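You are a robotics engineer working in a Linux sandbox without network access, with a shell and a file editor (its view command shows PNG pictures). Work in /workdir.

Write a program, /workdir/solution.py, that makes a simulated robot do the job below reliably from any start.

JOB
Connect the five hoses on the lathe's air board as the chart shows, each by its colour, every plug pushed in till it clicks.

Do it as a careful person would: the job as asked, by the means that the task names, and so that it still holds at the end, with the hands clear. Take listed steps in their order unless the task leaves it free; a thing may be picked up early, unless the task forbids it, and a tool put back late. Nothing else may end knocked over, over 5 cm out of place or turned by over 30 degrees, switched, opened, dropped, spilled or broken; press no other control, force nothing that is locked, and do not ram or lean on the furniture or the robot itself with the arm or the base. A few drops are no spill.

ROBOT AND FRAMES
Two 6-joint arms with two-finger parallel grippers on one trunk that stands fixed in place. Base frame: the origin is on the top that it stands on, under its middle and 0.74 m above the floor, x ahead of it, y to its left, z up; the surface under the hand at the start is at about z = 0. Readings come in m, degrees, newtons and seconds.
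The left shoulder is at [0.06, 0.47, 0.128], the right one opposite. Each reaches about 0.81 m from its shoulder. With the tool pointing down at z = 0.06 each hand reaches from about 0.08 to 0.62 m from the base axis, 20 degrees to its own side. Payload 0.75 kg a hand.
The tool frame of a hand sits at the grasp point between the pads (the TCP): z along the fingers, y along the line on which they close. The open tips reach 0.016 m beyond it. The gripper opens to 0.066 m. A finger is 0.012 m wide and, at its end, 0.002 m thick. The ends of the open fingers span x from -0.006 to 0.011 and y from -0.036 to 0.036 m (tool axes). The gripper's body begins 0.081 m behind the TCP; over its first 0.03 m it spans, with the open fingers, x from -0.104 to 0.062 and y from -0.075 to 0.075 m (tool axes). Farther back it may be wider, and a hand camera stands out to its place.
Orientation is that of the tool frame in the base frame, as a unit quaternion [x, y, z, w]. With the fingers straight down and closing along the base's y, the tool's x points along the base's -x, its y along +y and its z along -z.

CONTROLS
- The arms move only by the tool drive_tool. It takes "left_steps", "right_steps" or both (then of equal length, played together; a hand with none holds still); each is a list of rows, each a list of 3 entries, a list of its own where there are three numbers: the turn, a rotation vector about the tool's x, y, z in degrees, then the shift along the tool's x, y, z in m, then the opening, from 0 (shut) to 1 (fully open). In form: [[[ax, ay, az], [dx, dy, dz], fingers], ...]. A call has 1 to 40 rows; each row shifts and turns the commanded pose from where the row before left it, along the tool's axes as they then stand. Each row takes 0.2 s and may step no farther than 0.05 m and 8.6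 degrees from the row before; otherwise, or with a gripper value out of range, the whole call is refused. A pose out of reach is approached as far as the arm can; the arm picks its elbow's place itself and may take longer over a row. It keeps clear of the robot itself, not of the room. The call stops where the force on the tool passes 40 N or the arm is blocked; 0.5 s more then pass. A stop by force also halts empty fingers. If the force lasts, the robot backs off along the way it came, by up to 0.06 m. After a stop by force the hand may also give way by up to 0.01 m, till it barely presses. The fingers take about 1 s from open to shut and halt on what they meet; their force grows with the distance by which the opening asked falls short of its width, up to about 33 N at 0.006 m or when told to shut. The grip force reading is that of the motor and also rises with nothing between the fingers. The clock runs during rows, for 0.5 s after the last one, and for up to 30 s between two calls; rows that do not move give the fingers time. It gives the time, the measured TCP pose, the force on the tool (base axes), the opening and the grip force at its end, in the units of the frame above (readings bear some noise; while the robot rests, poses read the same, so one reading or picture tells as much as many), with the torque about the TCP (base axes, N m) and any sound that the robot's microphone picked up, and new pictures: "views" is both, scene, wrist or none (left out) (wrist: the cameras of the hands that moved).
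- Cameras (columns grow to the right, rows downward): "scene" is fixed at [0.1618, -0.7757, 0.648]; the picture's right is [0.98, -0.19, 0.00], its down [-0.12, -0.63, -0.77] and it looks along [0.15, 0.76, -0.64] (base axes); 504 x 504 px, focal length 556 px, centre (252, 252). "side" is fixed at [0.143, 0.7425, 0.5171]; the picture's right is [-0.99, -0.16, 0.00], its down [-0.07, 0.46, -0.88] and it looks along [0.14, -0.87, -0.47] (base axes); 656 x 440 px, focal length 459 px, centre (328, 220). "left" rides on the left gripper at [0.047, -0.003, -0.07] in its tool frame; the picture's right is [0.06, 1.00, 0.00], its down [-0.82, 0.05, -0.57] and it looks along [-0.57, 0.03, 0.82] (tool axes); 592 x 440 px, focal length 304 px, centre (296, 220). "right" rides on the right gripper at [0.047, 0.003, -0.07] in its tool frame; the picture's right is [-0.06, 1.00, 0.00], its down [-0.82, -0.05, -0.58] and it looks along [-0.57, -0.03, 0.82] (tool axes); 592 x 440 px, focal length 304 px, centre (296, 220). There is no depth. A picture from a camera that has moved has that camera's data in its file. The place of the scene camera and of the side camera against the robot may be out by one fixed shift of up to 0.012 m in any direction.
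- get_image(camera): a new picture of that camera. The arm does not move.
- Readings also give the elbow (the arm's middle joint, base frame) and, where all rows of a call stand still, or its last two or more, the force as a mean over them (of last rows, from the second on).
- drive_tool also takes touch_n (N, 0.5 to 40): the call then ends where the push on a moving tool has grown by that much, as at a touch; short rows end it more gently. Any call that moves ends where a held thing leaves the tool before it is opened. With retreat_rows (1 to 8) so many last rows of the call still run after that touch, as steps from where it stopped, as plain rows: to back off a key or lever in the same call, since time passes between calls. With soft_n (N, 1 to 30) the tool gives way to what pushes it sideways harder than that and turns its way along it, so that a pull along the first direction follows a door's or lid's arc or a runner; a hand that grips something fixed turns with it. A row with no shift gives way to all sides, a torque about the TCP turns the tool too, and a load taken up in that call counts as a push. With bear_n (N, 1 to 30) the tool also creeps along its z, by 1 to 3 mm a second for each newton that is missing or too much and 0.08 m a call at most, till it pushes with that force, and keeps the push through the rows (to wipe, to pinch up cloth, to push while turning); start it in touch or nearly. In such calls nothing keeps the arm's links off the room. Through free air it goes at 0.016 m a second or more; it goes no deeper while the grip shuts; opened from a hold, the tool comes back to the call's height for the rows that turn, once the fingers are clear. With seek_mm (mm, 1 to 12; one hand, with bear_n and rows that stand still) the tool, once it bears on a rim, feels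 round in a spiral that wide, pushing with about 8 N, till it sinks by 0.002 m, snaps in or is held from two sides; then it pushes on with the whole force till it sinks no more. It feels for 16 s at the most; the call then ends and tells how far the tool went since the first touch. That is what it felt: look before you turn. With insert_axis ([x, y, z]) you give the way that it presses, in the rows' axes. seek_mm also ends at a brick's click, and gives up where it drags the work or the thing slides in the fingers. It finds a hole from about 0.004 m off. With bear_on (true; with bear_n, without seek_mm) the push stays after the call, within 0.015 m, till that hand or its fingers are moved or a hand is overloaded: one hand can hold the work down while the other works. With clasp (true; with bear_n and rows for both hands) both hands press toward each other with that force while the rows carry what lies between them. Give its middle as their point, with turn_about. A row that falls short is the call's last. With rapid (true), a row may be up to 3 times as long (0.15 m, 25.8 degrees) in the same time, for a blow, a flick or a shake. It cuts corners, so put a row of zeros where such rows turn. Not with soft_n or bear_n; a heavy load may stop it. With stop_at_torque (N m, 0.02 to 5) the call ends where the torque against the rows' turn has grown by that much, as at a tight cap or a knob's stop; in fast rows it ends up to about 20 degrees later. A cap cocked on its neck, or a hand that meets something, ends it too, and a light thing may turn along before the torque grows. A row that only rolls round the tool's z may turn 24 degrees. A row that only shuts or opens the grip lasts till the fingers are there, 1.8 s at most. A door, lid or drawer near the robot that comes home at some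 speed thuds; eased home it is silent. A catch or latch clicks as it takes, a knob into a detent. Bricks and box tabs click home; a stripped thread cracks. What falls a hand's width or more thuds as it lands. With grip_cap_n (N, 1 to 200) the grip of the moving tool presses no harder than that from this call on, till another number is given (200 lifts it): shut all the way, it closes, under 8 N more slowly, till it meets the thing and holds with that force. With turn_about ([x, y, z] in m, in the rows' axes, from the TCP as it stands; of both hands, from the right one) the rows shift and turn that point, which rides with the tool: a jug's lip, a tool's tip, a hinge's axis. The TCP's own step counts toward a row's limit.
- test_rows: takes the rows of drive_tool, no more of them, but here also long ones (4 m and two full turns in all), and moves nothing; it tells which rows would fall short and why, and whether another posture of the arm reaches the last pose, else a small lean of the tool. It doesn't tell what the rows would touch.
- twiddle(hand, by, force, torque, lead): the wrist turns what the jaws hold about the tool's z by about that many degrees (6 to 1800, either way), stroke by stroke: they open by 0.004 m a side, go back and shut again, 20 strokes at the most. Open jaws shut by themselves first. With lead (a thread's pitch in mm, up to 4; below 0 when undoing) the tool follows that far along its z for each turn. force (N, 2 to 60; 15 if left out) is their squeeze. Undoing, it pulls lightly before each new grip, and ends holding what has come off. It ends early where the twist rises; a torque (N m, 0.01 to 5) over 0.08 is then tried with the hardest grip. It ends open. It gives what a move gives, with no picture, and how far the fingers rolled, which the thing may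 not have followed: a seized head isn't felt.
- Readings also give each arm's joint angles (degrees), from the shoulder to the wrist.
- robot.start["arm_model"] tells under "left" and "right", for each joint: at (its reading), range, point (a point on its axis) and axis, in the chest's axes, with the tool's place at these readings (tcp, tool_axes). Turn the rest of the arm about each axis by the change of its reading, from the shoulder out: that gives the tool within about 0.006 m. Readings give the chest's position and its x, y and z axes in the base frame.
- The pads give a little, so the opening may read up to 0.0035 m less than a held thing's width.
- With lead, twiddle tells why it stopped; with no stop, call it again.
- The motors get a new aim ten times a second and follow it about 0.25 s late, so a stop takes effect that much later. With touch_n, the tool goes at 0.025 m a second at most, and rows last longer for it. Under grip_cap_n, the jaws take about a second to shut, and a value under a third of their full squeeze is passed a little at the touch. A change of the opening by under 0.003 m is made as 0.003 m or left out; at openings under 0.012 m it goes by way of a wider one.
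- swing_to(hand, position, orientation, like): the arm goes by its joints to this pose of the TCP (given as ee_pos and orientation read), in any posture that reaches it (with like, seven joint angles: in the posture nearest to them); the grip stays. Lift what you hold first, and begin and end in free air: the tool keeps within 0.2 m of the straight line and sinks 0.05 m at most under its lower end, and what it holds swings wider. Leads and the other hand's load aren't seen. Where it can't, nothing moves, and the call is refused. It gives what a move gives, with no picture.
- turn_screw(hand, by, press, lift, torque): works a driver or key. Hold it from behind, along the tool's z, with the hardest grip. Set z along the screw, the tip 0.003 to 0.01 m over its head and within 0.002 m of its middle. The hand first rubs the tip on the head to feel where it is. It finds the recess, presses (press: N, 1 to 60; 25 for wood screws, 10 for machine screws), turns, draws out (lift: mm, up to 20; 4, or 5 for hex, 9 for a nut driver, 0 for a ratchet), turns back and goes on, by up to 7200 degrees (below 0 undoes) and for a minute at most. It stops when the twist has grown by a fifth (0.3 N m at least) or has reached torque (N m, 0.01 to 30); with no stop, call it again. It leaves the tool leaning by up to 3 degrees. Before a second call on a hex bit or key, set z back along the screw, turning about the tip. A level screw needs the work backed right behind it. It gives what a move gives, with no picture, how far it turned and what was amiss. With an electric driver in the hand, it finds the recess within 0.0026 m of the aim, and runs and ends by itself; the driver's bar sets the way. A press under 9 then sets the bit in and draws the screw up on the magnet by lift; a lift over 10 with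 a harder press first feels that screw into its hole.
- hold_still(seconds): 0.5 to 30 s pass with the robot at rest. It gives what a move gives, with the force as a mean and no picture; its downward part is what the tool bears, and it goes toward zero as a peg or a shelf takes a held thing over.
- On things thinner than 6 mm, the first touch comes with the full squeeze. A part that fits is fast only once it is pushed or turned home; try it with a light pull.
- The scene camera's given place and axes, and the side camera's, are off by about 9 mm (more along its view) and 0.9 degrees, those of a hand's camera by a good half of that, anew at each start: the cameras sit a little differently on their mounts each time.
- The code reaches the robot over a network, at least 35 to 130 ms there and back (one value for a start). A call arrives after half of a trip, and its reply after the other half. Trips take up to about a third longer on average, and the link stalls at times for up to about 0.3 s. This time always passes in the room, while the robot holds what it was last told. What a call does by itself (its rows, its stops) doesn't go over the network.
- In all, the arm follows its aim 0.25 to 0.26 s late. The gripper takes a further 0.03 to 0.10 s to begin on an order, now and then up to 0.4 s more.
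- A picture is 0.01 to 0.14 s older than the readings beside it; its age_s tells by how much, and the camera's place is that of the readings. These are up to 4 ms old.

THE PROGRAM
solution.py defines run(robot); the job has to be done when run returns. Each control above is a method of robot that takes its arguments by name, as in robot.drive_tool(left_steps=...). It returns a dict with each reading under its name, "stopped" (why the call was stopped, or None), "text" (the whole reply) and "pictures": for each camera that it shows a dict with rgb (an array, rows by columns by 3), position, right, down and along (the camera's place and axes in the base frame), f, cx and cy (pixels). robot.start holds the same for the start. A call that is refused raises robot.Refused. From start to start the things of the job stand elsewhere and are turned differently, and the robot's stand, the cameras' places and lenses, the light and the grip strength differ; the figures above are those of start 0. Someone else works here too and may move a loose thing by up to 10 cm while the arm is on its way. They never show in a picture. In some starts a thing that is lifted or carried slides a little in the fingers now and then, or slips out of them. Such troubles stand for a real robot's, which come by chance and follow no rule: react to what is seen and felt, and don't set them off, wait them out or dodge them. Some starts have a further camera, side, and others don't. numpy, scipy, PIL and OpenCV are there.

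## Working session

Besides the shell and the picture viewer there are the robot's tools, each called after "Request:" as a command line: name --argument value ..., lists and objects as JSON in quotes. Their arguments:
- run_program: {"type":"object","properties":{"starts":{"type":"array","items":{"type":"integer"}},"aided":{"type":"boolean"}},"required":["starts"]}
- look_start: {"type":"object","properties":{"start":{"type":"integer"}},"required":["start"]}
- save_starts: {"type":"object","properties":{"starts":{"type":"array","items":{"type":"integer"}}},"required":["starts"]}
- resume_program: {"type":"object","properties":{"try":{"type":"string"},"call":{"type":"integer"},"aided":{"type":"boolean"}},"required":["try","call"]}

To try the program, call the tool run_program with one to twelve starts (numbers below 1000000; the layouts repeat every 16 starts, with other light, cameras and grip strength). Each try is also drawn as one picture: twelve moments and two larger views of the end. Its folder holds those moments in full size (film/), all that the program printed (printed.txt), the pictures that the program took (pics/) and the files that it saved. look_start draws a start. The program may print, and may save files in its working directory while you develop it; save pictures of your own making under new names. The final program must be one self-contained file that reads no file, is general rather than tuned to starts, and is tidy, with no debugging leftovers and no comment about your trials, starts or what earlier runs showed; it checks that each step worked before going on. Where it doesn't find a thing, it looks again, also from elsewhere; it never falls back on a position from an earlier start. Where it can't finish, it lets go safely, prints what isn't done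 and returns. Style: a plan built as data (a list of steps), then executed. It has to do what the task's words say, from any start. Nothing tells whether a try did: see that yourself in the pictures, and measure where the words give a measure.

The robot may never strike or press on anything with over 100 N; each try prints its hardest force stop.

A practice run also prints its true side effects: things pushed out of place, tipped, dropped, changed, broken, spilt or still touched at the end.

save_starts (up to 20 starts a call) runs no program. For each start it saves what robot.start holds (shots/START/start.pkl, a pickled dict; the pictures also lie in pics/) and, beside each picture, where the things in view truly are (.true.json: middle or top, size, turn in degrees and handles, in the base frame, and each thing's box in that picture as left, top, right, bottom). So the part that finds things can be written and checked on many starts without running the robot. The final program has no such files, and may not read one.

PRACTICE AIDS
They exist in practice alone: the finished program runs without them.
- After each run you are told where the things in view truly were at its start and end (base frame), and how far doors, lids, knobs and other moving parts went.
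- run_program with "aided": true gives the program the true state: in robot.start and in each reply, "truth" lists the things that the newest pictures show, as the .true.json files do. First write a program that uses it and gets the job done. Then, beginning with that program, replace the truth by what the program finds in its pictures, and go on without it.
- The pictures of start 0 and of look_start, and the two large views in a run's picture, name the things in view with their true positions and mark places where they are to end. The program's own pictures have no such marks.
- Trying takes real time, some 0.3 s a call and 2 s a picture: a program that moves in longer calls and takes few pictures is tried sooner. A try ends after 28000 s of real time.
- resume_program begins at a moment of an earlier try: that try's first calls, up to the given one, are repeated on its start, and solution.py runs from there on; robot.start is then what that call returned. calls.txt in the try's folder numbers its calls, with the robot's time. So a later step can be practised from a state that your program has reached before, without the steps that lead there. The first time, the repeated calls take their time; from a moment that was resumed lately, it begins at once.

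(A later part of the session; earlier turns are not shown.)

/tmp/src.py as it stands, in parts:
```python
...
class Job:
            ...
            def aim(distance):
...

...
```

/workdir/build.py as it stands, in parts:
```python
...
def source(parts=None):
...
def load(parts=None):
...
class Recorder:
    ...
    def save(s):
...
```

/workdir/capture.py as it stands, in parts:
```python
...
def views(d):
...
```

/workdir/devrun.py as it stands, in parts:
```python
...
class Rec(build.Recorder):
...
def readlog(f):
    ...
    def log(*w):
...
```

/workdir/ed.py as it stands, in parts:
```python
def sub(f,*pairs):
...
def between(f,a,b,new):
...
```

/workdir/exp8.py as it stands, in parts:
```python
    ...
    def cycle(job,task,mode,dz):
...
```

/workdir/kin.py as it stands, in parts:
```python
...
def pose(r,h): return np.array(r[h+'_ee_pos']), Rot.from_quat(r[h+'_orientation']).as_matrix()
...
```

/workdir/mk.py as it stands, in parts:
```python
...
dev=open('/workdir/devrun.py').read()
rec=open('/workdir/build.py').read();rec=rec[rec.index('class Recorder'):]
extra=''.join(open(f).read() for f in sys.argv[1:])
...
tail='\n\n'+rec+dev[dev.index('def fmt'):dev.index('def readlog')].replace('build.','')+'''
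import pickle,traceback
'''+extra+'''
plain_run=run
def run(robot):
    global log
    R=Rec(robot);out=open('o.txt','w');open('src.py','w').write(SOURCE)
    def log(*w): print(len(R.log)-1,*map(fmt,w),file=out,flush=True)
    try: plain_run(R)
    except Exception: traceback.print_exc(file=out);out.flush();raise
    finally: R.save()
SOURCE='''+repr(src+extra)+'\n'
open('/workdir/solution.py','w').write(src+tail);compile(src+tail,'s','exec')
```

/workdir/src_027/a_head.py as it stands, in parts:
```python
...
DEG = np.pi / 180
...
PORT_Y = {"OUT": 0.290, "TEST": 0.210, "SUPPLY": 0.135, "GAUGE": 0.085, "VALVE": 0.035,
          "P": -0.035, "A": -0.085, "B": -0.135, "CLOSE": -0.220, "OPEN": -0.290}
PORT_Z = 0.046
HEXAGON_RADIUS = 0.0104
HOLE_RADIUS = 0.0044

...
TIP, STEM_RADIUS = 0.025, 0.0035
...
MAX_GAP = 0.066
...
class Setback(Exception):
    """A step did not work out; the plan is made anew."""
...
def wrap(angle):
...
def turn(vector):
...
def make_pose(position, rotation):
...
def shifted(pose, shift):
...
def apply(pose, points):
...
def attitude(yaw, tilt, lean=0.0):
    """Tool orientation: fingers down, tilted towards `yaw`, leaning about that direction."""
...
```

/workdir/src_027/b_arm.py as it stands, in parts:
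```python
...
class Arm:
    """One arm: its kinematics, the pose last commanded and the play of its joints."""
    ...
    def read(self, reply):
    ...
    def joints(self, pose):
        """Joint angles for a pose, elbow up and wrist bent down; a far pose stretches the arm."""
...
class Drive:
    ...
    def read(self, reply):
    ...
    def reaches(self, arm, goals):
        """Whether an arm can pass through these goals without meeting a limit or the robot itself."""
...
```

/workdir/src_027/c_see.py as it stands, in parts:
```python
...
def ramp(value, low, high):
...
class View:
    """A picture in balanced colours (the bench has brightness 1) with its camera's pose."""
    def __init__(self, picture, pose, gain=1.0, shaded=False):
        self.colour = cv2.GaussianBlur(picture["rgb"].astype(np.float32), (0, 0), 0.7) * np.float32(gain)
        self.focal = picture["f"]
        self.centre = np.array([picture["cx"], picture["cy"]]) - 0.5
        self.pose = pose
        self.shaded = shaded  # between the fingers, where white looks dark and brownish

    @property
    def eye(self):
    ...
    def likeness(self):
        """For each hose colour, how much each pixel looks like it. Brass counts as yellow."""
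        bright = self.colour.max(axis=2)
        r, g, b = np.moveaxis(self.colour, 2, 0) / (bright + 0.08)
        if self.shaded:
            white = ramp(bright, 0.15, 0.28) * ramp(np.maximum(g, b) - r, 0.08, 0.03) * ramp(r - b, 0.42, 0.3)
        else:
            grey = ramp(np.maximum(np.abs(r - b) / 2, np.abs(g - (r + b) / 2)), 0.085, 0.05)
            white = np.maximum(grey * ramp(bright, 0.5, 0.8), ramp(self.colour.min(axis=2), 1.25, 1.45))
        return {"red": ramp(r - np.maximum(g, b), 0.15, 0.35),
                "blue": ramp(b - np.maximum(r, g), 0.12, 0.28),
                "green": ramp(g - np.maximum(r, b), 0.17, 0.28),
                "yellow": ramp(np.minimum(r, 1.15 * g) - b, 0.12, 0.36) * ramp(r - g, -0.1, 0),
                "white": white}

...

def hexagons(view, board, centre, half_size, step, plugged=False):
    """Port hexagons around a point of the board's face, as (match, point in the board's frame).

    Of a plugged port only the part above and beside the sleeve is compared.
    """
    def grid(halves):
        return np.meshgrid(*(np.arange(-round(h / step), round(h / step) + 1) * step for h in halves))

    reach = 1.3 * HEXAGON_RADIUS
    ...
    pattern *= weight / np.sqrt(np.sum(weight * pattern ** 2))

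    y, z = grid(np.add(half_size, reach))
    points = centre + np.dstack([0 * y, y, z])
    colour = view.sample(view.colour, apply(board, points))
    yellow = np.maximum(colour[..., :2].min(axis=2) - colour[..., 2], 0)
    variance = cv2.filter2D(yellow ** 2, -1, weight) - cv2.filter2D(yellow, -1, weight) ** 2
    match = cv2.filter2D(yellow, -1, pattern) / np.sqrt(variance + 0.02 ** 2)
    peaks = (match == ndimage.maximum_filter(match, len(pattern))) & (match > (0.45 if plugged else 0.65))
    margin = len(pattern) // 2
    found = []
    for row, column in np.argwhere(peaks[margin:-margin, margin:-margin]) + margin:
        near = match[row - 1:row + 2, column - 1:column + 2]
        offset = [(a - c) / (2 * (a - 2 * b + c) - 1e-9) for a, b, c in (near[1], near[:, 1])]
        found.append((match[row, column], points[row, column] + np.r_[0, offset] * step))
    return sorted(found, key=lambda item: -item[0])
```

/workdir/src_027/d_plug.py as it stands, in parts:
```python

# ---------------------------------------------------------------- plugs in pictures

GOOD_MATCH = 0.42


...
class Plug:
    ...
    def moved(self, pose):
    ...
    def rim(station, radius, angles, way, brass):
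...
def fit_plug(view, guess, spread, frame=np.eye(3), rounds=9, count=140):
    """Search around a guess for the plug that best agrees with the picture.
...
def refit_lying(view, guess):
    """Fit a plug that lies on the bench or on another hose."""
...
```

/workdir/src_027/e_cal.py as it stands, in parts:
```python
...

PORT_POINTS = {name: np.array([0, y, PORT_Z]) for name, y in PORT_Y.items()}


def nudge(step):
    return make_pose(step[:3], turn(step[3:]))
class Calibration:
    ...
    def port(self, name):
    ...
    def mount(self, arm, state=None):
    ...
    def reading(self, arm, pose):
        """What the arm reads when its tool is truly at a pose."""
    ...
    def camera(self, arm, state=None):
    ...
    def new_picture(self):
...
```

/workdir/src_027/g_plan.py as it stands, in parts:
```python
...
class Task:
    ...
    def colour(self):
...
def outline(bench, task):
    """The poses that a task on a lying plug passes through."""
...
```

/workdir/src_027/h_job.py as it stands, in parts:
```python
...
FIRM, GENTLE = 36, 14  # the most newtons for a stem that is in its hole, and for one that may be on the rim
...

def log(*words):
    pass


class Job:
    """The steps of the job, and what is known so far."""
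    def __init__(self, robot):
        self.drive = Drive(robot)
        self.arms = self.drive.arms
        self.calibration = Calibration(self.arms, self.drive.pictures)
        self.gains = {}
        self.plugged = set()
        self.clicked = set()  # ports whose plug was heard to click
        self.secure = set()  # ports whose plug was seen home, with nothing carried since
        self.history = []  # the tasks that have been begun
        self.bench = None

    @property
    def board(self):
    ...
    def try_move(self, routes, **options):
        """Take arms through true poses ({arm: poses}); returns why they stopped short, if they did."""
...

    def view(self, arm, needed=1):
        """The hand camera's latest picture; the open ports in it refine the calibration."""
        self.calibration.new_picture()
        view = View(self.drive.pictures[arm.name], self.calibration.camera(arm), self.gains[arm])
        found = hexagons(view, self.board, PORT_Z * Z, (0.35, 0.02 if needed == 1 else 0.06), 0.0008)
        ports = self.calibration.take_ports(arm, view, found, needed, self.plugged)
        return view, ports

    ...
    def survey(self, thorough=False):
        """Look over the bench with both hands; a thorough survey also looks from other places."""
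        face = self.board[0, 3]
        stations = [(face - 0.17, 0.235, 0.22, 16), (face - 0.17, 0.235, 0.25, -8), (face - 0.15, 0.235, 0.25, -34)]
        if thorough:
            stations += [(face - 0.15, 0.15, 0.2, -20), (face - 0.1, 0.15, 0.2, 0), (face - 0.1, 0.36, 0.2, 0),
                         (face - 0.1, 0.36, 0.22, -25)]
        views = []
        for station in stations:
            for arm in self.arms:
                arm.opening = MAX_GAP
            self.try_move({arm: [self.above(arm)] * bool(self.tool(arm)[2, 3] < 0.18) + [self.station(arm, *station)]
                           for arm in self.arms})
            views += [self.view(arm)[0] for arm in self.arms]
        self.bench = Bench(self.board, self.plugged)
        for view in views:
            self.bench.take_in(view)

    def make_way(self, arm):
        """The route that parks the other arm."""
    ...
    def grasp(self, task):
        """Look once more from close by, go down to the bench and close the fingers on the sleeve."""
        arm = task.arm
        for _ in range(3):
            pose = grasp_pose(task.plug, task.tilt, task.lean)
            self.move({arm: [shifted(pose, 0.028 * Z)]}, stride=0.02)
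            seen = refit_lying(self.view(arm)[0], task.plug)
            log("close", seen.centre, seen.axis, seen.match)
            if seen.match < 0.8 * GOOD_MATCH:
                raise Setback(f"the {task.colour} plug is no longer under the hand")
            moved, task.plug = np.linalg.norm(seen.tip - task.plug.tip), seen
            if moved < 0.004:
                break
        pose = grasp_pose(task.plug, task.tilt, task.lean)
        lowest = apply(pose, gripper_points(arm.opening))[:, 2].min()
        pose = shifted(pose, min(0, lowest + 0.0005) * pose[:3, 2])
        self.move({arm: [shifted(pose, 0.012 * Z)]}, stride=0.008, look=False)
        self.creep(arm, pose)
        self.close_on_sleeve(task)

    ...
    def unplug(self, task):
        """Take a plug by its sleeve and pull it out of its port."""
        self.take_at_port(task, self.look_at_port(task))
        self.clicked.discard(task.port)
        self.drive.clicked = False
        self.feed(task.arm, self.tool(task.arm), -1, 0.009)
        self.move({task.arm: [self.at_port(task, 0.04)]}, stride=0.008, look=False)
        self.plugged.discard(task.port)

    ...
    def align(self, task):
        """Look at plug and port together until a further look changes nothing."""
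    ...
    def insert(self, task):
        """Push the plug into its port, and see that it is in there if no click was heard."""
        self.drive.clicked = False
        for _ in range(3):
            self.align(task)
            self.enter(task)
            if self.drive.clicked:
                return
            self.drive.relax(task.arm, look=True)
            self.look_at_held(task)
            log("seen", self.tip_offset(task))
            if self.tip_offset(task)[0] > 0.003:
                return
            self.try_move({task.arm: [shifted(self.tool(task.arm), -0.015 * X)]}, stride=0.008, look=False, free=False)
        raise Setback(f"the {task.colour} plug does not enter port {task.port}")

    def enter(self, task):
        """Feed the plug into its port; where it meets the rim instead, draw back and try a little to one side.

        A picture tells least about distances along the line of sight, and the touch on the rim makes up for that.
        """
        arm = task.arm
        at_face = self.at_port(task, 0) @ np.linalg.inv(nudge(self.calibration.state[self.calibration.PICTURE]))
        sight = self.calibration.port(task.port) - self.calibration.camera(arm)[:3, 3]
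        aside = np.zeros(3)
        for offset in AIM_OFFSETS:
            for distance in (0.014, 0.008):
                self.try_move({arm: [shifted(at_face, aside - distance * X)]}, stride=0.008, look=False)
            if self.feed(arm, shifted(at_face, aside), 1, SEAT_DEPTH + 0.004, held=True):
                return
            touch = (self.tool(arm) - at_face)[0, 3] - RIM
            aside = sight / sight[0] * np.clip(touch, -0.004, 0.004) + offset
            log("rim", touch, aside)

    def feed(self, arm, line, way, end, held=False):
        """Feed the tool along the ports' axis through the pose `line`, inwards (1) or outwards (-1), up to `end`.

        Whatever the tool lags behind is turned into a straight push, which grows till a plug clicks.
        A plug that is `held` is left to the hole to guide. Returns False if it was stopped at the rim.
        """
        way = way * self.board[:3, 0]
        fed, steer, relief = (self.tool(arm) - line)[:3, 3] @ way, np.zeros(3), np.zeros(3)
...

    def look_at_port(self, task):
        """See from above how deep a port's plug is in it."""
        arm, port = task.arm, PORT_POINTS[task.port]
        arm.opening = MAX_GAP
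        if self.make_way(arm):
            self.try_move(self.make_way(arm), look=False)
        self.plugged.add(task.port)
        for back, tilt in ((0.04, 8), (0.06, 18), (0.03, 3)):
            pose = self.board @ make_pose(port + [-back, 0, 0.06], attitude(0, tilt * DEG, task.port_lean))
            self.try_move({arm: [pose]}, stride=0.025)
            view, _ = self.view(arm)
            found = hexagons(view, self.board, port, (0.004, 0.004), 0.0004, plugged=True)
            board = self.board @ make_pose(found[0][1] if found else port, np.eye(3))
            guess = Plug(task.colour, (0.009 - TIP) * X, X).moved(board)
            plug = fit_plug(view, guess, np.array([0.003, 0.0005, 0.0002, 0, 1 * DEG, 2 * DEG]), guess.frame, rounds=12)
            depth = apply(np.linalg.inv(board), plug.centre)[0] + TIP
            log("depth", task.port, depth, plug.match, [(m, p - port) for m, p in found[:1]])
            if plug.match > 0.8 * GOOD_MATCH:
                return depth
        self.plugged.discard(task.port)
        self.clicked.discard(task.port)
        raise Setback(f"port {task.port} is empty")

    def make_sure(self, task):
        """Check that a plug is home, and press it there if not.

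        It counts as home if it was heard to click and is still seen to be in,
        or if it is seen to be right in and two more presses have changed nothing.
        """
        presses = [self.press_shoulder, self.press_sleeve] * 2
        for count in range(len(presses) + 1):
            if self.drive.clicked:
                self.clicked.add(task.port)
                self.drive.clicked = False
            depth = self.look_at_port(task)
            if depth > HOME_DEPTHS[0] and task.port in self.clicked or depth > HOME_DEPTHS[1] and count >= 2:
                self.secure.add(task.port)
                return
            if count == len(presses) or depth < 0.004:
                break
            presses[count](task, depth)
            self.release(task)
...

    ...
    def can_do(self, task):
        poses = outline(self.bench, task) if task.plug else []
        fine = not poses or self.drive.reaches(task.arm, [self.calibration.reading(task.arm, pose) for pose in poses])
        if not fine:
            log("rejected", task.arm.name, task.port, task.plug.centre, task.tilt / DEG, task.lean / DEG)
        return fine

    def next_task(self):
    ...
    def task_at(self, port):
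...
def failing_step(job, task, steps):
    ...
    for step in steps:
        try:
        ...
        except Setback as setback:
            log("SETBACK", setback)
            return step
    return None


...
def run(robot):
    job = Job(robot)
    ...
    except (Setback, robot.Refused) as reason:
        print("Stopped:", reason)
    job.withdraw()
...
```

```bash
cd /workdir && cat devrun.py | head -70; cat > t_jump.py <<'E'
import sys,devrun,build,numpy as np
m=build.load()
L=devrun.readlog(f'runs/{sys.argv[1]}/log.pkl');side=sys.argv[2];a,b=map(int,sys.argv[3:5])
arm=m.Arm(side,L[0][2]);aim=arm.pose.copy()
np.set_printoptions(precision=2,suppress=True,linewidth=200,floatmode='fixed')
prev=None
for i,(n,k,r) in enumerate(L[1:b+1],1):
    if n=='drive_tool':
        for s,d,f in k.get(side+'_steps',[]): aim=aim@m.make_pose(d,m.turn(np.array(s)*m.DEG))
    if side+'_ee_pos' in r: arm.read(r)
    if n=='drive_tool' and r['stopped']: aim=arm.pose.copy()
    q=arm.joints(arm.pose)
    if i>=a: print(i,(arm.pose[:3,3]*1000).round(1),'dq',(q-prev)/m.DEG,'lead',m.wrap(arm.joints(aim)-q)/m.DEG,len(k.get(side+'_steps',[])))
    prev=q
E
python3 t_jump.py 027_start11 left 228 262
```

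```text
"""dev wrapper: runs the src parts with logging and a recorder"""
import build,numpy as np,traceback,pickle,cv2,os
def fmt(w):
    if isinstance(w,np.ndarray) and w.dtype.kind=='f':
        return '('+' '.join('%.1f'%x for x in (w*1000 if np.abs(w).max()<=1.001 else w))+')'
    if isinstance(w,(float,np.floating)): return '%.4f'%w if abs(w)<.1 else '%.2f'%w
    if isinstance(w,(list,tuple,set)): return '['+' '.join(map(fmt,w))+']'
    return str(w)
class Rec(build.Recorder):
    def save(s):
        out=[]
        for n,k,r in s.log:
            r=dict(r)
            if n!='test_rows': r.pop('text',None)
            r['pictures']={c:{**p,'rgb':cv2.imencode('.png',p['rgb'])[1]} for c,p in r.get('pictures',{}).items() if c in('left','right')}
            out.append((n,k,r))
        pickle.dump(out,open('log.pkl','wb'))
def readlog(f):
    L=pickle.load(open(f,'rb'))
    for n,k,r in L:
        if n=='test_rows': r.setdefault('text',str({a:b for a,b in r.items() if a!='truth'}))
        for p in r.get('pictures',{}).values():
            if p['rgb'].ndim<3: p['rgb']=cv2.imdecode(p['rgb'],1)
    return L
def go(robot,replay=(),main=None):
    H=build.load();R=Rec(robot,replay);out=open('o.txt','w')
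    open('src.py','w').write(build.source())
    def log(*w):
        print(len(R.log)-1,*map(fmt,w),file=out,flush=True)
    H.log=log
    try: (main or (lambda H,R:H.run(R)))(H,R)
    except Exception: traceback.print_exc(file=out);out.flush();raise
    finally: R.save()
228 [383.30  10.60  62.30] dq [ 2.06  1.17 -2.29  0.19 -1.03  2.56] lead [ 0.04  0.30  0.17  0.61 -0.37 -0.49] 4
229 [386.80  11.30  59.90] dq [ 0.30  0.53 -0.44  0.20  0.05 -0.15] lead [ 0.10  0.39 -0.16  0.50  0.39 -0.23] 2
230 [388.00  12.10  61.00] dq [ 0.11  0.22 -0.67 -0.11  0.86  0.21] lead [0.15 0.28 0.05 0.23 0.06 0.15] 1
231 [389.10  11.60  60.80] dq [ 0.08  0.21 -0.34 -0.05  0.07  0.15] lead [0.23 0.23 0.15 0.30 0.00 0.12] 1
232 [390.90  11.70  61.40] dq [ 0.18  0.11 -0.32 -0.08  0.11  0.29] lead [ 0.21  0.21  0.32  0.40 -0.10 -0.03] 1
233 [391.10  11.80  60.90] dq [ 0.02  0.03  0.04  0.01 -0.08 -0.01] lead [ 0.22  0.36  0.08  0.26 -0.04  0.16] 1
234 [394.20  13.80  59.80] dq [ 0.37  0.15 -0.05  0.04 -0.04  0.32] lead [ 0.19  0.24  0.03  0.45 -0.04 -0.13] 1
235 [394.40  13.50  59.60] dq [ 0.00  0.09 -0.12 -0.01  0.03  0.02] lead [ 0.09  0.39 -0.19  0.16  0.04  0.13] 1
236 [394.40  13.30  59.60] dq [-0.01  0.04 -0.07 -0.01  0.03  0.01] lead [ 0.26  0.46 -0.34  0.17  0.05  0.27] 1
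237 [394.10  13.00  59.60] dq [ 0.00 -0.01 -0.03 -0.16 -0.02  0.43] lead [ 0.68  0.44 -0.37  0.65  0.03 -0.15] 1
238 [394.10  13.00  59.60] dq [-0.01  0.02 -0.03  0.01  0.04 -0.11] lead [ 1.18  0.36 -0.36  1.06 -0.07 -0.08] 1
239 [394.10  13.00  59.70] dq [-0.01  0.01 -0.04  0.00  0.05 -0.11] lead [ 1.60  0.33 -0.39  1.38 -0.17  0.02] 1
240 [394.00  13.10  59.70] dq [-0.00 -0.03  0.05  0.01 -0.02 -0.02] lead [ 2.43  0.34 -0.36  1.86  0.01  0.04] 4
241 [380.70  13.90  51.70] dq [-1.28 -0.36  2.15  0.45 -0.30 -1.81] lead [-0.20 -2.22  0.83  0.48 -0.31 -0.21] 3
242 [385.10  11.80  60.50] dq [ 0.32 -0.55 -0.60  0.02 -0.22  0.39] lead [ 0.17 -2.20 -0.14  0.01 -0.29  0.41] 3
243 [385.60  12.00  60.80] dq [ 0.19 -0.04 -0.10 -0.49 -0.01  1.02] lead [ 0.15 -0.65 -0.35  0.26  0.13 -0.15] 1
244 [388.90  11.10  65.80] dq [ 0.26 -0.06 -0.82 -0.10  0.36  0.22] lead [ 0.20 -0.56  0.29  0.55 -0.19 -0.30] 1
245 [389.10  11.00  66.30] dq [ 0.01  0.02 -0.14 -0.02  0.13 -0.04] lead [ 0.15 -0.26  0.47  0.39 -0.66 -0.16] 1
246 [390.00  10.70  66.30] dq [ 0.05  0.07 -0.08  0.08 -0.12 -0.12] lead [ 0.24 -0.15  0.65  0.34 -0.84 -0.01] 1
247 [391.70  11.40  66.40] dq [ 0.22 -0.04  0.06 -0.07 -0.22  0.20] lead [ 0.22 -0.13  0.61  0.44 -0.69 -0.08] 1
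248 [392.20  11.60  66.60] dq [ 0.06 -0.00 -0.04 -0.02  0.01  0.08] lead [ 0.25 -0.03  0.49  0.38 -0.68  0.03] 1
249 [394.30  12.30  66.40] dq [ 0.28  0.09 -0.16 -0.20 -0.06  0.49] lead [ 0.21 -0.06  0.49  0.68 -0.61 -0.36] 1
250 [394.30  12.00  66.40] dq [-0.03 -0.04  0.10  0.11 -0.18 -0.13] lead [ 0.24  0.17  0.09  0.39 -0.35  0.00] 1
251 [394.30  11.90  66.40] dq [ 0.00  0.00 -0.00 -0.01 -0.03  0.12] lead [ 0.58  0.18 -0.02  0.62 -0.33 -0.06] 1
252 [394.20  11.80  66.40] dq [-0.03  0.04 -0.08  0.02  0.09 -0.24] lead [ 1.02  0.11 -0.00  0.92 -0.47  0.18] 1
253 [394.20  11.80  66.40] dq [-0.01  0.02 -0.03  0.01  0.04 -0.11] lead [ 1.47  0.06 -0.02  1.27 -0.55  0.28] 1
254 [394.20  12.00  66.50] dq [ 0.08 -0.13  0.17 -0.18 -0.20  0.33] lead [ 1.82  0.15 -0.26  1.78 -0.39 -0.06] 1
255 [394.20  12.10  66.60] dq [ 0.03  0.16 -0.38 -0.24  0.46  0.28] lead [ 2.79  0.14  0.31  2.52 -0.58 -0.34] 4
256 [382.00  11.60  62.10] dq [-1.29 -0.73  2.24  0.77 -0.73 -1.51] lead [-0.20 -2.32  1.11  0.60 -0.25 -0.74] 3
257 [384.90  13.90  62.80] dq [ 0.31 -0.13  0.17  0.27 -0.07 -0.54] lead [ 0.12 -0.23 -0.36  0.49  0.35 -0.36] 2
258 [388.00   9.50  57.60] dq [ 0.02  1.65 -1.92  0.02  0.55  0.20] lead [ 0.14  0.36  0.05  0.16  0.02 -0.11] 1
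259 [389.30  10.70  57.30] dq [ 0.18 -0.02  0.10  0.02 -0.07  0.25] lead [ 0.20  0.01  0.24  0.09  0.08 -0.09] 1
260 [390.80  11.60  57.00] dq [ 0.21  0.07 -0.11 -0.14  0.05  0.41] lead [ 0.19 -0.33  0.38  0.16  0.16 -0.20] 1
261 [392.30  13.00  57.00] dq [ 0.20 -0.04  0.07  0.01 -0.01  0.19] lead [ 0.16 -0.38  0.27  0.09  0.23 -0.16] 1
262 [392.50  13.10  57.00] dq [ 0.02  0.00 -0.00 -0.00 -0.01  0.02] lead [ 0.25 -0.26  0.05  0.06  0.29 -0.02] 1
```

```bash
cd /workdir && cat capture.py; cat t_port2.py | head -50; nproc; free -g | head -2; cat ed.py lint.py
```

```text
"""replay a run with its own source; keep, for every View that Job.view made, its call, pose, gain, mount, board, plugged"""
import sys,types,pickle,os,numpy as np,devrun,build
def replay(d,hook=None):
    m=types.ModuleType('hose');sys.modules['hose']=m
    exec(compile(open(f'/workdir/runs/{d}/src.py').read(),'src','exec'),m.__dict__)
    L=devrun.readlog(f'/workdir/runs/{d}/log.pkl');R=build.Recorder(None,L)
    if hook: hook(m,R)
    try: m.run(R)
    except AttributeError as e: print('ended',e)
    return m,R
def views(d):
    f=f'/workdir/runs/{d}/views.pkl'
    if not os.path.exists(f):
        out=[]
        def hook(m,R):
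            old=m.Job.view
            def view(s,arm,*a,**k):
                r=old(s,arm,*a,**k);v=r[0] if isinstance(r,tuple) else r
                fr=sys._getframe(1)
                while fr.f_code.co_name.startswith('<'): fr=fr.f_back
                t=fr.f_locals.get('task')
                g=lambda p:None if p is None else (p.colour,p.centre.copy(),p.axis.copy())
                out.append(dict(call=len(R.log)-1,arm=arm.name,pose=v.pose.copy(),gain=s.gains[arm],mount=s.calibration.mount(arm),board=s.board,plugged=set(s.plugged),
                    kind=fr.f_code.co_name,held=g(t.held) if t else None,plug=g(t.plug) if t else None,port=t.port if t else None,tool=s.tool(arm),gap=arm.gap))
                return r
            m.Job.view=view
        replay(d,hook);pickle.dump(out,open(f,'wb'))
    V=pickle.load(open(f,'rb'));L=devrun.readlog(f'/workdir/runs/{d}/log.pkl')
    for v in V:
        i=v['call']
        while v['arm'] not in L[i][2].get('pictures',{}): i-=1
        v['picture']=L[i][2]['pictures'][v['arm']];v['truth']=L[i][2].get('truth');v['run']=d
    return V
if __name__=='__main__':
    for d in sys.argv[1:]: print(d,len(views(d)))
from t_port import *
import collections;G=collections.defaultdict(list);X=H.X;D=H.DEG
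for v in V:
    view=H.View(v['picture'],v['pose'],v['gain']);d=true_depth(v);port=H.PORT_POINTS[v['port']];c=H.COLOUR_OF[v['port']]
    m,o=hexp(view,v['board'],port,.008,-.003)
    board=v['board']@H.make_pose(port+o,np.eye(3))
    guess=H.Plug(c,(.009-H.TIP)*X,X).moved(board)
    plug=H.fit_plug(view,guess,np.array([.003,.0005,.0002,0,1*D,2*D]),guess.frame,rounds=12)
    e=(H.apply(np.linalg.inv(board),plug.centre)[0]+H.TIP)*1000
    op=H.hexagons(view,v['board'],port,(.005,.005),.0004)
    k='empty' if d is None else 'home' if d>=11.5 else 'out' if d<9.5 else 'mid'
    G[k,c].append([e,e-(d or 0),plug.match*100,100*op[0][0] if op else 0])
for k in sorted(G): a=np.array(G[k]);print(k,len(a),a.mean(0),a.std(0),a.min(0),a.max(0))
2
               total        used        free      shared  buff/cache   available
Mem:               3           0           3           0           0           3
def sub(f,*pairs):
    s=open('/workdir/src/'+f).read()
    for a,b in zip(pairs[::2],pairs[1::2]):
        assert s.count(a)==1,(f,s.count(a),a);s=s.replace(a,b)
    open('/workdir/src/'+f,'w').write(s)
def between(f,a,b,new):
    s=open('/workdir/src/'+f).read();i=s.index(a);j=s.index(b,i) if b else len(s)
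    open('/workdir/src/'+f,'w').write(s[:i]+new+s[j:])
"""poor man's lint: undefined globals, unused top-level names, long lines"""
import ast,build,builtins,re,sys
s=open(sys.argv[1]).read() if sys.argv[1:] else build.source();t=ast.parse(s)
st={n.id for n in ast.walk(t) if isinstance(n,ast.Name) and not isinstance(n.ctx,ast.Load)}|{n.name for n in ast.walk(t) if isinstance(n,(ast.FunctionDef,ast.ClassDef,ast.ExceptHandler))}|{n.arg for n in ast.walk(t) if isinstance(n,ast.arg)}|{(a.asname or a.name) for n in ast.walk(t) if isinstance(n,(ast.Import,ast.ImportFrom)) for a in n.names}
ld={n.id for n in ast.walk(t) if isinstance(n,ast.Name) and isinstance(n.ctx,ast.Load)};at={n.attr for n in ast.walk(t) if isinstance(n,ast.Attribute) and isinstance(n.ctx,ast.Load)}
print('undefined',ld-st-set(dir(builtins)));print('unused',st-ld-at-{None,'_','run'})
print('attrs never set',{a for a in re.findall(r'self\.(\w+)',s) if a not in st and not re.search(rf'self\.{a}\b[\w., ]*=',s)})
print('long',[i+1 for i,l in enumerate(s.split('\n')) if len(l)>120 and 'log(' not in l])
```

```bash
cd /workdir && export OMP_NUM_THREADS=1 OPENBLAS_NUM_THREADS=1; time (ls runs | grep -E '^(027_start(11|8)|028_start(98|101|110|105)|029_start(17|22|19|23))$' | xargs -P 2 -n 1 timeout 500 python3 capture.py)
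```

```text
027_start11 124
027_start8 132
028_start101 126
028_start105 127
028_start98 126
028_start110 133
029_start19 157
029_start17 186
029_start22 164
029_start23 166
real	8m36.132s
user	15m9.807s
sys	0m30.971s
```

```bash
cd /workdir && export OMP_NUM_THREADS=1 OPENBLAS_NUM_THREADS=1; cat > t_v.py <<'E'
import capture,build,numpy as np,pickle,os,glob,cv2
def load(kinds,colours=None,runs=None):
    out=[]
    for f in sorted(glob.glob('runs/02[7-9]*/views.pkl')+glob.glob('runs/03*/views.pkl')):
        d=f.split('/')[1]
        if runs and not any(d.startswith(r) for r in runs): continue
        for v in capture.views(d):
            if v['kind'] in kinds and (colours is None or COL[v['port']] in colours):
                v['picture']=dict(v['picture']);out.append(v)
    return out
COL={'OUT':'blue','SUPPLY':'blue','TEST':'yellow','GAUGE':'yellow','VALVE':'white','P':'white','A':'red','CLOSE':'red','B':'green','OPEN':'green'}
if __name__=='__main__':
    V=load({'look_at_port'})+load({'grasp','look_at_held'},{'white'});pickle.dump(V,open('v/views.pkl','wb'));print(len(V))
E
python3 t_v.py; cat > t_open.py <<'E'
import pickle,build,numpy as np,collections
H=build.load();V=[v for v in pickle.load(open('v/views.pkl','rb')) if v['kind']=='look_at_port']
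src=build.source();G=collections.defaultdict(list)
import inspect
exec(src[src.index('def hexagons'):src.index('# ---------------------------------------------------------------- plugs in pictures')].replace('else 0.65','else 0.1'),H.__dict__)
for v in V:
    view=H.View(v['picture'],v['pose'],v['gain']);port=H.PORT_POINTS[v['port']]
    op=H.hexagons(view,v['board'],port,(.004,.004),.0004);G[v['port']].append(op[0][0] if op else 0)
    for n,p in H.PORT_POINTS.items():
        if n not in v['plugged'] and abs(p[1]-port[1])<0.055:
            op=H.hexagons(view,v['board'],p,(.004,.004),.0004);G['open '+n].append(op[0][0] if op else 0)
for k in sorted(G): print(k,len(G[k]),np.round(np.percentile(G[k],[0,50,100]),2))
E
python3 t_open.py
```

```text
262
A 15 [0.52 0.58 0.61]
B 17 [0.44 0.52 0.55]
CLOSE 20 [0.53 0.58 0.62]
GAUGE 20 [0.49 0.51 0.53]
OPEN 20 [0.45 0.52 0.59]
OUT 20 [0.17 0.27 0.34]
P 22 [0.52 0.58 0.65]
SUPPLY 18 [0.19 0.28 0.38]
TEST 20 [0.51 0.53 0.54]
VALVE 20 [0.52 0.59 0.64]
open A 15 [0.59 0.75 0.93]
open B 3 [0.69 0.72 0.89]
open GAUGE 12 [0.6  0.78 0.94]
open P 2 [0.74 0.83 0.93]
open SUPPLY 8 [0.78 0.91 0.94]
```

```bash
cd /workdir && export OMP_NUM_THREADS=1 OPENBLAS_NUM_THREADS=1; cat > t_white.py <<'E'
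import pickle,build,numpy as np,collections
H=build.load();A=pickle.load(open('v/views.pkl','rb'));X=H.X;D=H.DEG;ramp=H.ramp
def white(view,mode):
    bright=view.colour.max(axis=2);r,g,b=np.moveaxis(view.colour,2,0)/(bright+.08)
    sh=ramp(bright,.15,.28)*ramp(np.maximum(g,b)-r,.08,.03)*ramp(r-b,.42,.3)
    grey=ramp(np.maximum(np.abs(r-b)/2,np.abs(g-(r+b)/2)),.085,.05)
    top=ramp(view.colour.min(axis=2),1.25,1.45)
    return {'now':np.maximum(grey*ramp(bright,.5,.8),top),'dim':np.maximum(grey*ramp(bright,.35,.6),top),'dimmer':np.maximum(grey*ramp(bright,.2,.4),top),'shaded':sh,
      'both':np.maximum(np.maximum(grey*ramp(bright,.2,.4),top),sh)}[mode]
for mode in ('now','dim','dimmer','shaded','both'):
    G=collections.defaultdict(list)
    for v in A:
        if v['port'] not in('P','VALVE'): continue
        view=H.View(v['picture'],v['pose'],v['gain']);view.likeness['white']=white(view,mode)
        if v['kind']=='look_at_port':
            port=H.PORT_POINTS[v['port']];found=H.hexagons(view,v['board'],port,(.004,.004),.0004,plugged=True)
            board=v['board']@H.make_pose(found[0][1] if found else port,np.eye(3))
            guess=H.Plug('white',(.009-H.TIP)*X,X).moved(board)
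            plug=H.fit_plug(view,guess,np.array([.003,.0005,.0002,0,D,2*D]),guess.frame,rounds=12)
            G[v['port']].append([plug.match,(H.apply(np.linalg.inv(board),plug.centre)[0]+H.TIP)*1000])
        elif v['kind']=='grasp':
            p=H.refit_lying(view,H.Plug(*v['plug']));G['close'].append([p.match,np.linalg.norm(p.centre-v['plug'][1])*1000])
        else:
            view=H.View(v['picture'],v['mount'],v['gain']);view.likeness['white']=white(view,mode);h=H.Plug(*v['held'])
            p=H.fit_plug(view,h,np.array([.003,.0006,.002,0,3*D,1.5*D]),np.array([h.axis,H.Y,np.cross(h.axis,H.Y)]).T,rounds=12,count=200);G['held'].append([p.match,p.centre[2]*1000])
    print(mode)
    for k,a in G.items(): a=np.array(a);print('  ',k,len(a),np.round(np.percentile(a[:,0],[0,10,50]),2),np.round(np.percentile(a[:,1],[0,10,50,90,100]),1))
E
python3 t_white.py
```

```text
now
   P 22 [0.3  0.39 0.63] [ 8.8 11.  11.5 12.7 12.8]
   VALVE 20 [0.36 0.41 0.56] [11.  11.1 11.8 12.1 12.4]
   close 25 [0.38 0.48 0.59] [0.5 0.7 1.4 3.2 4.1]
   held 45 [0.23 0.31 0.39] [10.6 11.5 13.6 17.1 19.1]
dim
   P 22 [0.59 0.62 0.65] [ 8.8 11.  11.6 12.6 13. ]
   VALVE 20 [0.47 0.5  0.53] [10.9 11.1 11.6 11.9 11.9]
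   close 25 [0.46 0.52 0.59] [0.5 0.8 1.5 3.3 3.8]
   held 45 [0.29 0.33 0.45] [10.9 11.3 13.5 16.8 18.7]
dimmer
   P 22 [0.6  0.61 0.64] [ 8.8 11.  11.5 12.1 13.2]
   VALVE 20 [0.45 0.46 0.48] [10.8 11.1 11.5 11.8 11.8]
   close 25 [0.47 0.53 0.59] [0.6 0.9 1.6 3.4 4.5]
   held 45 [0.35 0.39 0.46] [10.7 11.4 13.8 17.  18.8]
shaded
   P 22 [0.6  0.62 0.65] [ 8.8 10.8 11.  12.9 13. ]
   VALVE 20 [0.45 0.45 0.49] [10.7 10.7 11.2 11.9 12.1]
   close 25 [0.57 0.61 0.65] [0.7 1.  2.4 4.1 5.3]
   held 45 [0.44 0.51 0.57] [ 9.9 11.5 13.6 17.4 20.1]
both
   P 22 [0.59 0.6  0.65] [ 8.8 10.8 11.1 13.  13.3]
   VALVE 20 [0.43 0.43 0.45] [10.7 10.7 11.2 11.8 12.1]
   close 25 [0.57 0.61 0.65] [0.9 1.1 2.4 4.1 5.1]
   held 45 [0.41 0.51 0.56] [ 9.9 11.4 13.5 17.4 19.7]
```

```bash
cd /workdir && export OMP_NUM_THREADS=1 OPENBLAS_NUM_THREADS=1; sed -i "s/for mode in ('now','dim','dimmer','shaded','both'):/for mode in ('shtop','shdim'):/; s/'both':/'shtop':np.maximum(sh,top),'shdim':np.maximum(sh,np.maximum(grey*ramp(bright,.5,.8),top)),'both':/" t_white.py && python3 t_white.py; cat > t_cl.py <<'E'
import glob,re,numpy as np,collections
def vec(l,k=0): return np.array(list(map(float,re.findall(r'\(([^)]*)\)',l)[k].split())))
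col={'OUT':'blue','SUPPLY':'blue','TEST':'yellow','GAUGE':'yellow','VALVE':'white','P':'white','A':'red','CLOSE':'red','B':'green','OPEN':'green'}
G=collections.defaultdict(list)
for f in glob.glob('runs/02[789]*/o.txt'):
    first=False
    for l in open(f):
        w=l.split()
        if w[1]=='task': c=col[w[3]]
        if w[1]=='hover': h,a=vec(l),vec(l,1)/1000
        if w[1]=='close': d=vec(l)-h;first=True;z=vec(l)[2]
        if w[1]=='held' and first: first=False;G[c].append([d@a,d[2],z,*vec(l)])
for c,a in G.items(): print(c,np.mean(a,0).round(1),np.std(a,0).round(1))
E
python3 t_cl.py
```

```text
shtop
   P 22 [0.6  0.62 0.65] [ 8.8 10.8 11.  12.9 13. ]
   VALVE 20 [0.45 0.45 0.49] [10.7 10.7 11.2 11.9 12.1]
   close 25 [0.57 0.61 0.65] [0.7 1.  2.4 4.1 5.3]
   held 45 [0.44 0.51 0.57] [ 9.9 11.5 13.6 17.4 20.1]
shdim
   P 22 [0.6  0.62 0.65] [ 8.8 10.7 11.1 12.9 13. ]
   VALVE 20 [0.45 0.45 0.49] [10.7 10.7 11.2 11.9 12.1]
   close 25 [0.57 0.61 0.64] [0.9 1.  2.4 4.2 5.3]
   held 45 [0.43 0.51 0.57] [ 9.9 11.4 13.6 17.4 20.1]
white [-0.2  0.9  6.8 -0.7 -0.2 13.4] [1.1 0.9 1.3 1.4 0.1 2. ]
yellow [-0.3  0.6  7.4 -1.7  0.2 12.7] [0.7 0.6 0.8 0.7 0.1 0.8]
red [ 0.3  0.4  7.1 -1.3 -0.2 12.1] [0.4 0.6 1.1 0.9 0.2 0.7]
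blue [-0.3  0.8  7.2 -0.9  0.2 12.6] [0.7 0.7 0.8 1.1 0.2 0.9]
green [ 0.3  0.5  6.7 -0.8 -0.2 12.2] [0.4 0.5 0.8 1.1 0.2 1.2]
```

```bash
cd /workdir && cat > e30.py <<'E'
from ed import *
sub('c_see.py',
'''        self.shaded = shaded  # between the fingers, where white looks dark and brownish
''','''        self.shaded = shaded  # in the hand's shadow, where white looks dark and brownish
''',
'''            white = np.maximum(grey * ramp(bright, 0.5, 0.8), ramp(self.colour.min(axis=2), 1.25, 1.45))
''','''            white = grey * ramp(bright, 0.5, 0.8)
''',
'''                "white": white}''','''                "white": np.maximum(white, ramp(self.colour.min(axis=2), 1.25, 1.45))}''')
sub('h_job.py',
'''    def view(self, arm, needed=1):
        """The hand camera's latest picture; the open ports in it refine the calibration."""
        self.calibration.new_picture()
        view = View(self.drive.pictures[arm.name], self.calibration.camera(arm), self.gains[arm])
''','''    def view(self, arm, needed=1, shaded=False):
        """The hand camera's latest picture and the open ports in it, which also refine the calibration."""
        self.calibration.new_picture()
        view = View(self.drive.pictures[arm.name], self.calibration.camera(arm), self.gains[arm], shaded)
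''',
'refit_lying(self.view(arm)[0], task.plug)','refit_lying(self.view(arm, shaded=True)[0], task.plug)',
'''            aside = sight / sight[0] * np.clip(touch, -0.004, 0.004) + offset
            log("rim", touch, aside)
''','''            aside = sight / sight[0] * np.clip(touch, -0.004, 0.004) + offset
            log("rim", touch, aside)
            self.draw_back(arm)

    def draw_back(self, arm):
        """Back off from a port, far enough for the joints to take up their play when coming again."""
        tool = self.tool(arm)
        route = [shifted(tool, -0.015 * X), shifted(tool, -0.04 * X + 0.012 * Z)]
        self.try_move({arm: route}, stride=0.01, look=False, free=False)
''',
'''            self.align(task)
            self.enter(task)
            if self.drive.clicked:
                return
''','''            self.align(task)
            if not self.enter(task):
                continue
            if self.drive.clicked:
                return
''',
'''            self.try_move({task.arm: [shifted(self.tool(task.arm), -0.015 * X)]}, stride=0.008, look=False, free=False)
''','''            self.draw_back(task.arm)
''',
'''        """Feed the plug into its port; where it meets the rim instead, draw back and try a little to one side.

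        A picture tells least about distances along the line of sight, and the touch on the rim makes up for that.
        """''','''        """Feed the plug into its port; returns whether it got past the rim.

        Where it meets the rim, it is drawn back and tried a little to one side. A picture tells least
        about distances along the line of sight, and the touch on the rim makes up for that.
        """''',
'''SEAT_DEPTH + 0.004, held=True):
                return
''','''SEAT_DEPTH + 0.004, held=True):
                return True
''',
'''            self.draw_back(arm)

    def draw_back''','''            self.draw_back(arm)
        return False

    def draw_back''')
between('h_job.py','    def look_at_port(self, task):','    def make_sure','''    def look_at_port(self, task):
        """See from above how deep a port's plug is in it, from further places if it does not show well."""
        arm, port = task.arm, PORT_POINTS[task.port]
        arm.opening = MAX_GAP
        if self.make_way(arm):
            self.try_move(self.make_way(arm), look=False)
        self.plugged.add(task.port)
        for back, tilt in ((0.04, 8), (0.06, 18), (0.03, 3)):
            pose = self.board @ make_pose(port + [-back, 0, 0.06], attitude(0, tilt * DEG, task.port_lean))
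            self.try_move({arm: [pose]}, stride=0.025)
            view, _ = self.view(arm, shaded=True)
            if any(match > OPEN_MATCH for match, _ in hexagons(view, self.board, port, (0.004, 0.004), 0.0004)):
                log("open")
                break
            depth, match = seated_plug(view, self.board, task.port, task.colour)
            log("depth", task.port, depth, match)
            if match > 0.8 * GOOD_MATCH:
                return depth
        else:
            if task.port in self.clicked:
                raise Setback(f"the plug in port {task.port} cannot be seen")
        self.plugged.discard(task.port)
        self.clicked.discard(task.port)
        raise Setback(f"port {task.port} is empty")

''')
sub('d_plug.py','GOOD_MATCH = 0.42\n','GOOD_MATCH = 0.42  # of a plug\'s outline\nOPEN_MATCH = 0.78  # of a hexagon that no plug hides\n')
open('src/d_plug.py','a').write('''

def seated_plug(view, board, port, colour):
    """How deep a plug is in a port, measured from that port's own hexagon, and how well it matches."""
    found = hexagons(view, board, PORT_POINTS[port], (0.004, 0.004), 0.0004, plugged=True)
    mouth = board @ make_pose(found[0][1] if found else PORT_POINTS[port], np.eye(3))
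    guess = Plug(colour, (0.009 - TIP) * X, X).moved(mouth)
    plug = fit_plug(view, guess, np.array([0.003, 0.0005, 0.0002, 0, 1 * DEG, 2 * DEG]), guess.frame, rounds=12)
    return apply(np.linalg.inv(mouth), plug.centre)[0] + TIP, plug.match
''')
sub('e_cal.py','PORT_POINTS = {name: np.array([0, y, PORT_Z]) for name, y in PORT_Y.items()}\n\n\n','')
sub('a_head.py','PORT_Z = 0.046\n','PORT_Z = 0.046\nPORT_POINTS = {name: np.array([0, y, PORT_Z]) for name, y in PORT_Y.items()}\n')
E
python3 e30.py && python3 lint.py
```

```text
undefined set()
unused {'__init__', 'words'}
attrs never set set()
long []
```

```bash
cd /workdir && cat > e31.py <<'E'
from ed import *
sub('h_job.py',
'''        """Look over the bench with both hands; a thorough survey also looks from other places."""''',
'''        """Look over the bench with both hands; a thorough survey also looks from other places each time."""''',
'''            stations += [(face - 0.15, 0.15, 0.2, -20), (face - 0.1, 0.15, 0.2, 0), (face - 0.1, 0.36, 0.2, 0),
                         (face - 0.1, 0.36, 0.22, -25)]
''','''            inner, outer = next(self.search_lanes)
            stations += [(face - 0.15, inner, 0.2, -20), (face - 0.1, inner, 0.2, 0), (face - 0.1, outer, 0.2, 0),
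                         (face - 0.1, outer, 0.22, -25)]
''',
'''        self.bench = None

''','''        self.search_lanes = itertools.cycle([(0.15, 0.36), (0.19, 0.31), (0.13, 0.4)])
        self.bench = None

''',
'''        poses = outline(self.bench, task) if task.plug else []
        fine = not poses or self.drive.reaches(task.arm, [self.calibration.reading(task.arm, pose) for pose in poses])
        if not fine:
            log("rejected", task.arm.name, task.port, task.plug.centre, task.tilt / DEG, task.lean / DEG)
        return fine
''','''        return task.plug is None or self.drive.reaches(
            task.arm, [self.calibration.reading(task.arm, pose) for pose in outline(self.bench, task)])
''',
'''            log("SETBACK", setback)
''','''            log("SETBACK", setback)
            print(f"Setback at port {task.port}: {setback}.")
''',
'''        print("Stopped:", reason)''','''        print(f"Stopped: {reason}.")''',
'''def log(*words):
    pass


''','')
E
python3 e31.py && python3 - <<'E'
s=open('/workdir/mk.py').read()
s=s.replace('''    try: plain_run(R)
''','''    VIEWS=[];old=Job.view
    def view(s,arm,*a,**k):
        r=old(s,arm,*a,**k);fr=sys._getframe(1)
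        while fr.f_code.co_name.startswith('<'): fr=fr.f_back
        t=fr.f_locals.get('task');g=lambda p:None if p is None else (p.colour,p.centre.copy(),p.axis.copy())
        VIEWS.append(dict(call=len(R.log)-1,arm=arm.name,pose=r[0].pose.copy(),gain=s.gains[arm],mount=s.calibration.mount(arm),board=s.board,plugged=set(s.plugged),
            kind=fr.f_code.co_name,held=g(t.held) if t else None,plug=g(t.plug) if t else None,port=t.port if t else None,tool=s.tool(arm),gap=arm.gap))
        return r
    Job.view=view
    try: plain_run(R)
''').replace("finally: R.save()","finally: R.save();pickle.dump(VIEWS,open('views.pkl','wb'))").replace("import pickle,traceback","import pickle,traceback,sys").replace("repr(src+extra)","repr('def log(*w): pass\\n'+src+extra)")
open('/workdir/mk.py','w').write(s)
s=open('/workdir/build.py').read()
s=s.replace("sys.modules['hose']=m\n","sys.modules['hose']=m;m.log=lambda *w:None\n");open('/workdir/build.py','w').write(s)
E
cat > x11.py <<'E'
_enter=Job.enter;_carry_out=carry_out;_n=[0];_weak=set()
def enter(s,task):
    global FIRM
    if task.port in _weak or task.lay_yaw is not None: return _enter(s,task)
    _weak.add(task.port);FIRM=11;r=_enter(s,task);FIRM=36;return r
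Job.enter=enter
def carry_out(job,task,plan):
    _carry_out(job,task,plan)
    if plan=='first end' and task.port in job.secure and task.port not in _weak:
        _weak.add(task.port);t=job.task_at(task.port);t.lay_yaw=task.lay_yaw
        log('task',t.arm.name,t.port,np.zeros(3),0.,0.,t.port_lean/DEG);_carry_out(job,t,'lay anew')
E
python3 mk.py x11.py && python3 lint.py
```

```text
undefined {'log'}
unused {'__init__'}
attrs never set set()
long []
```

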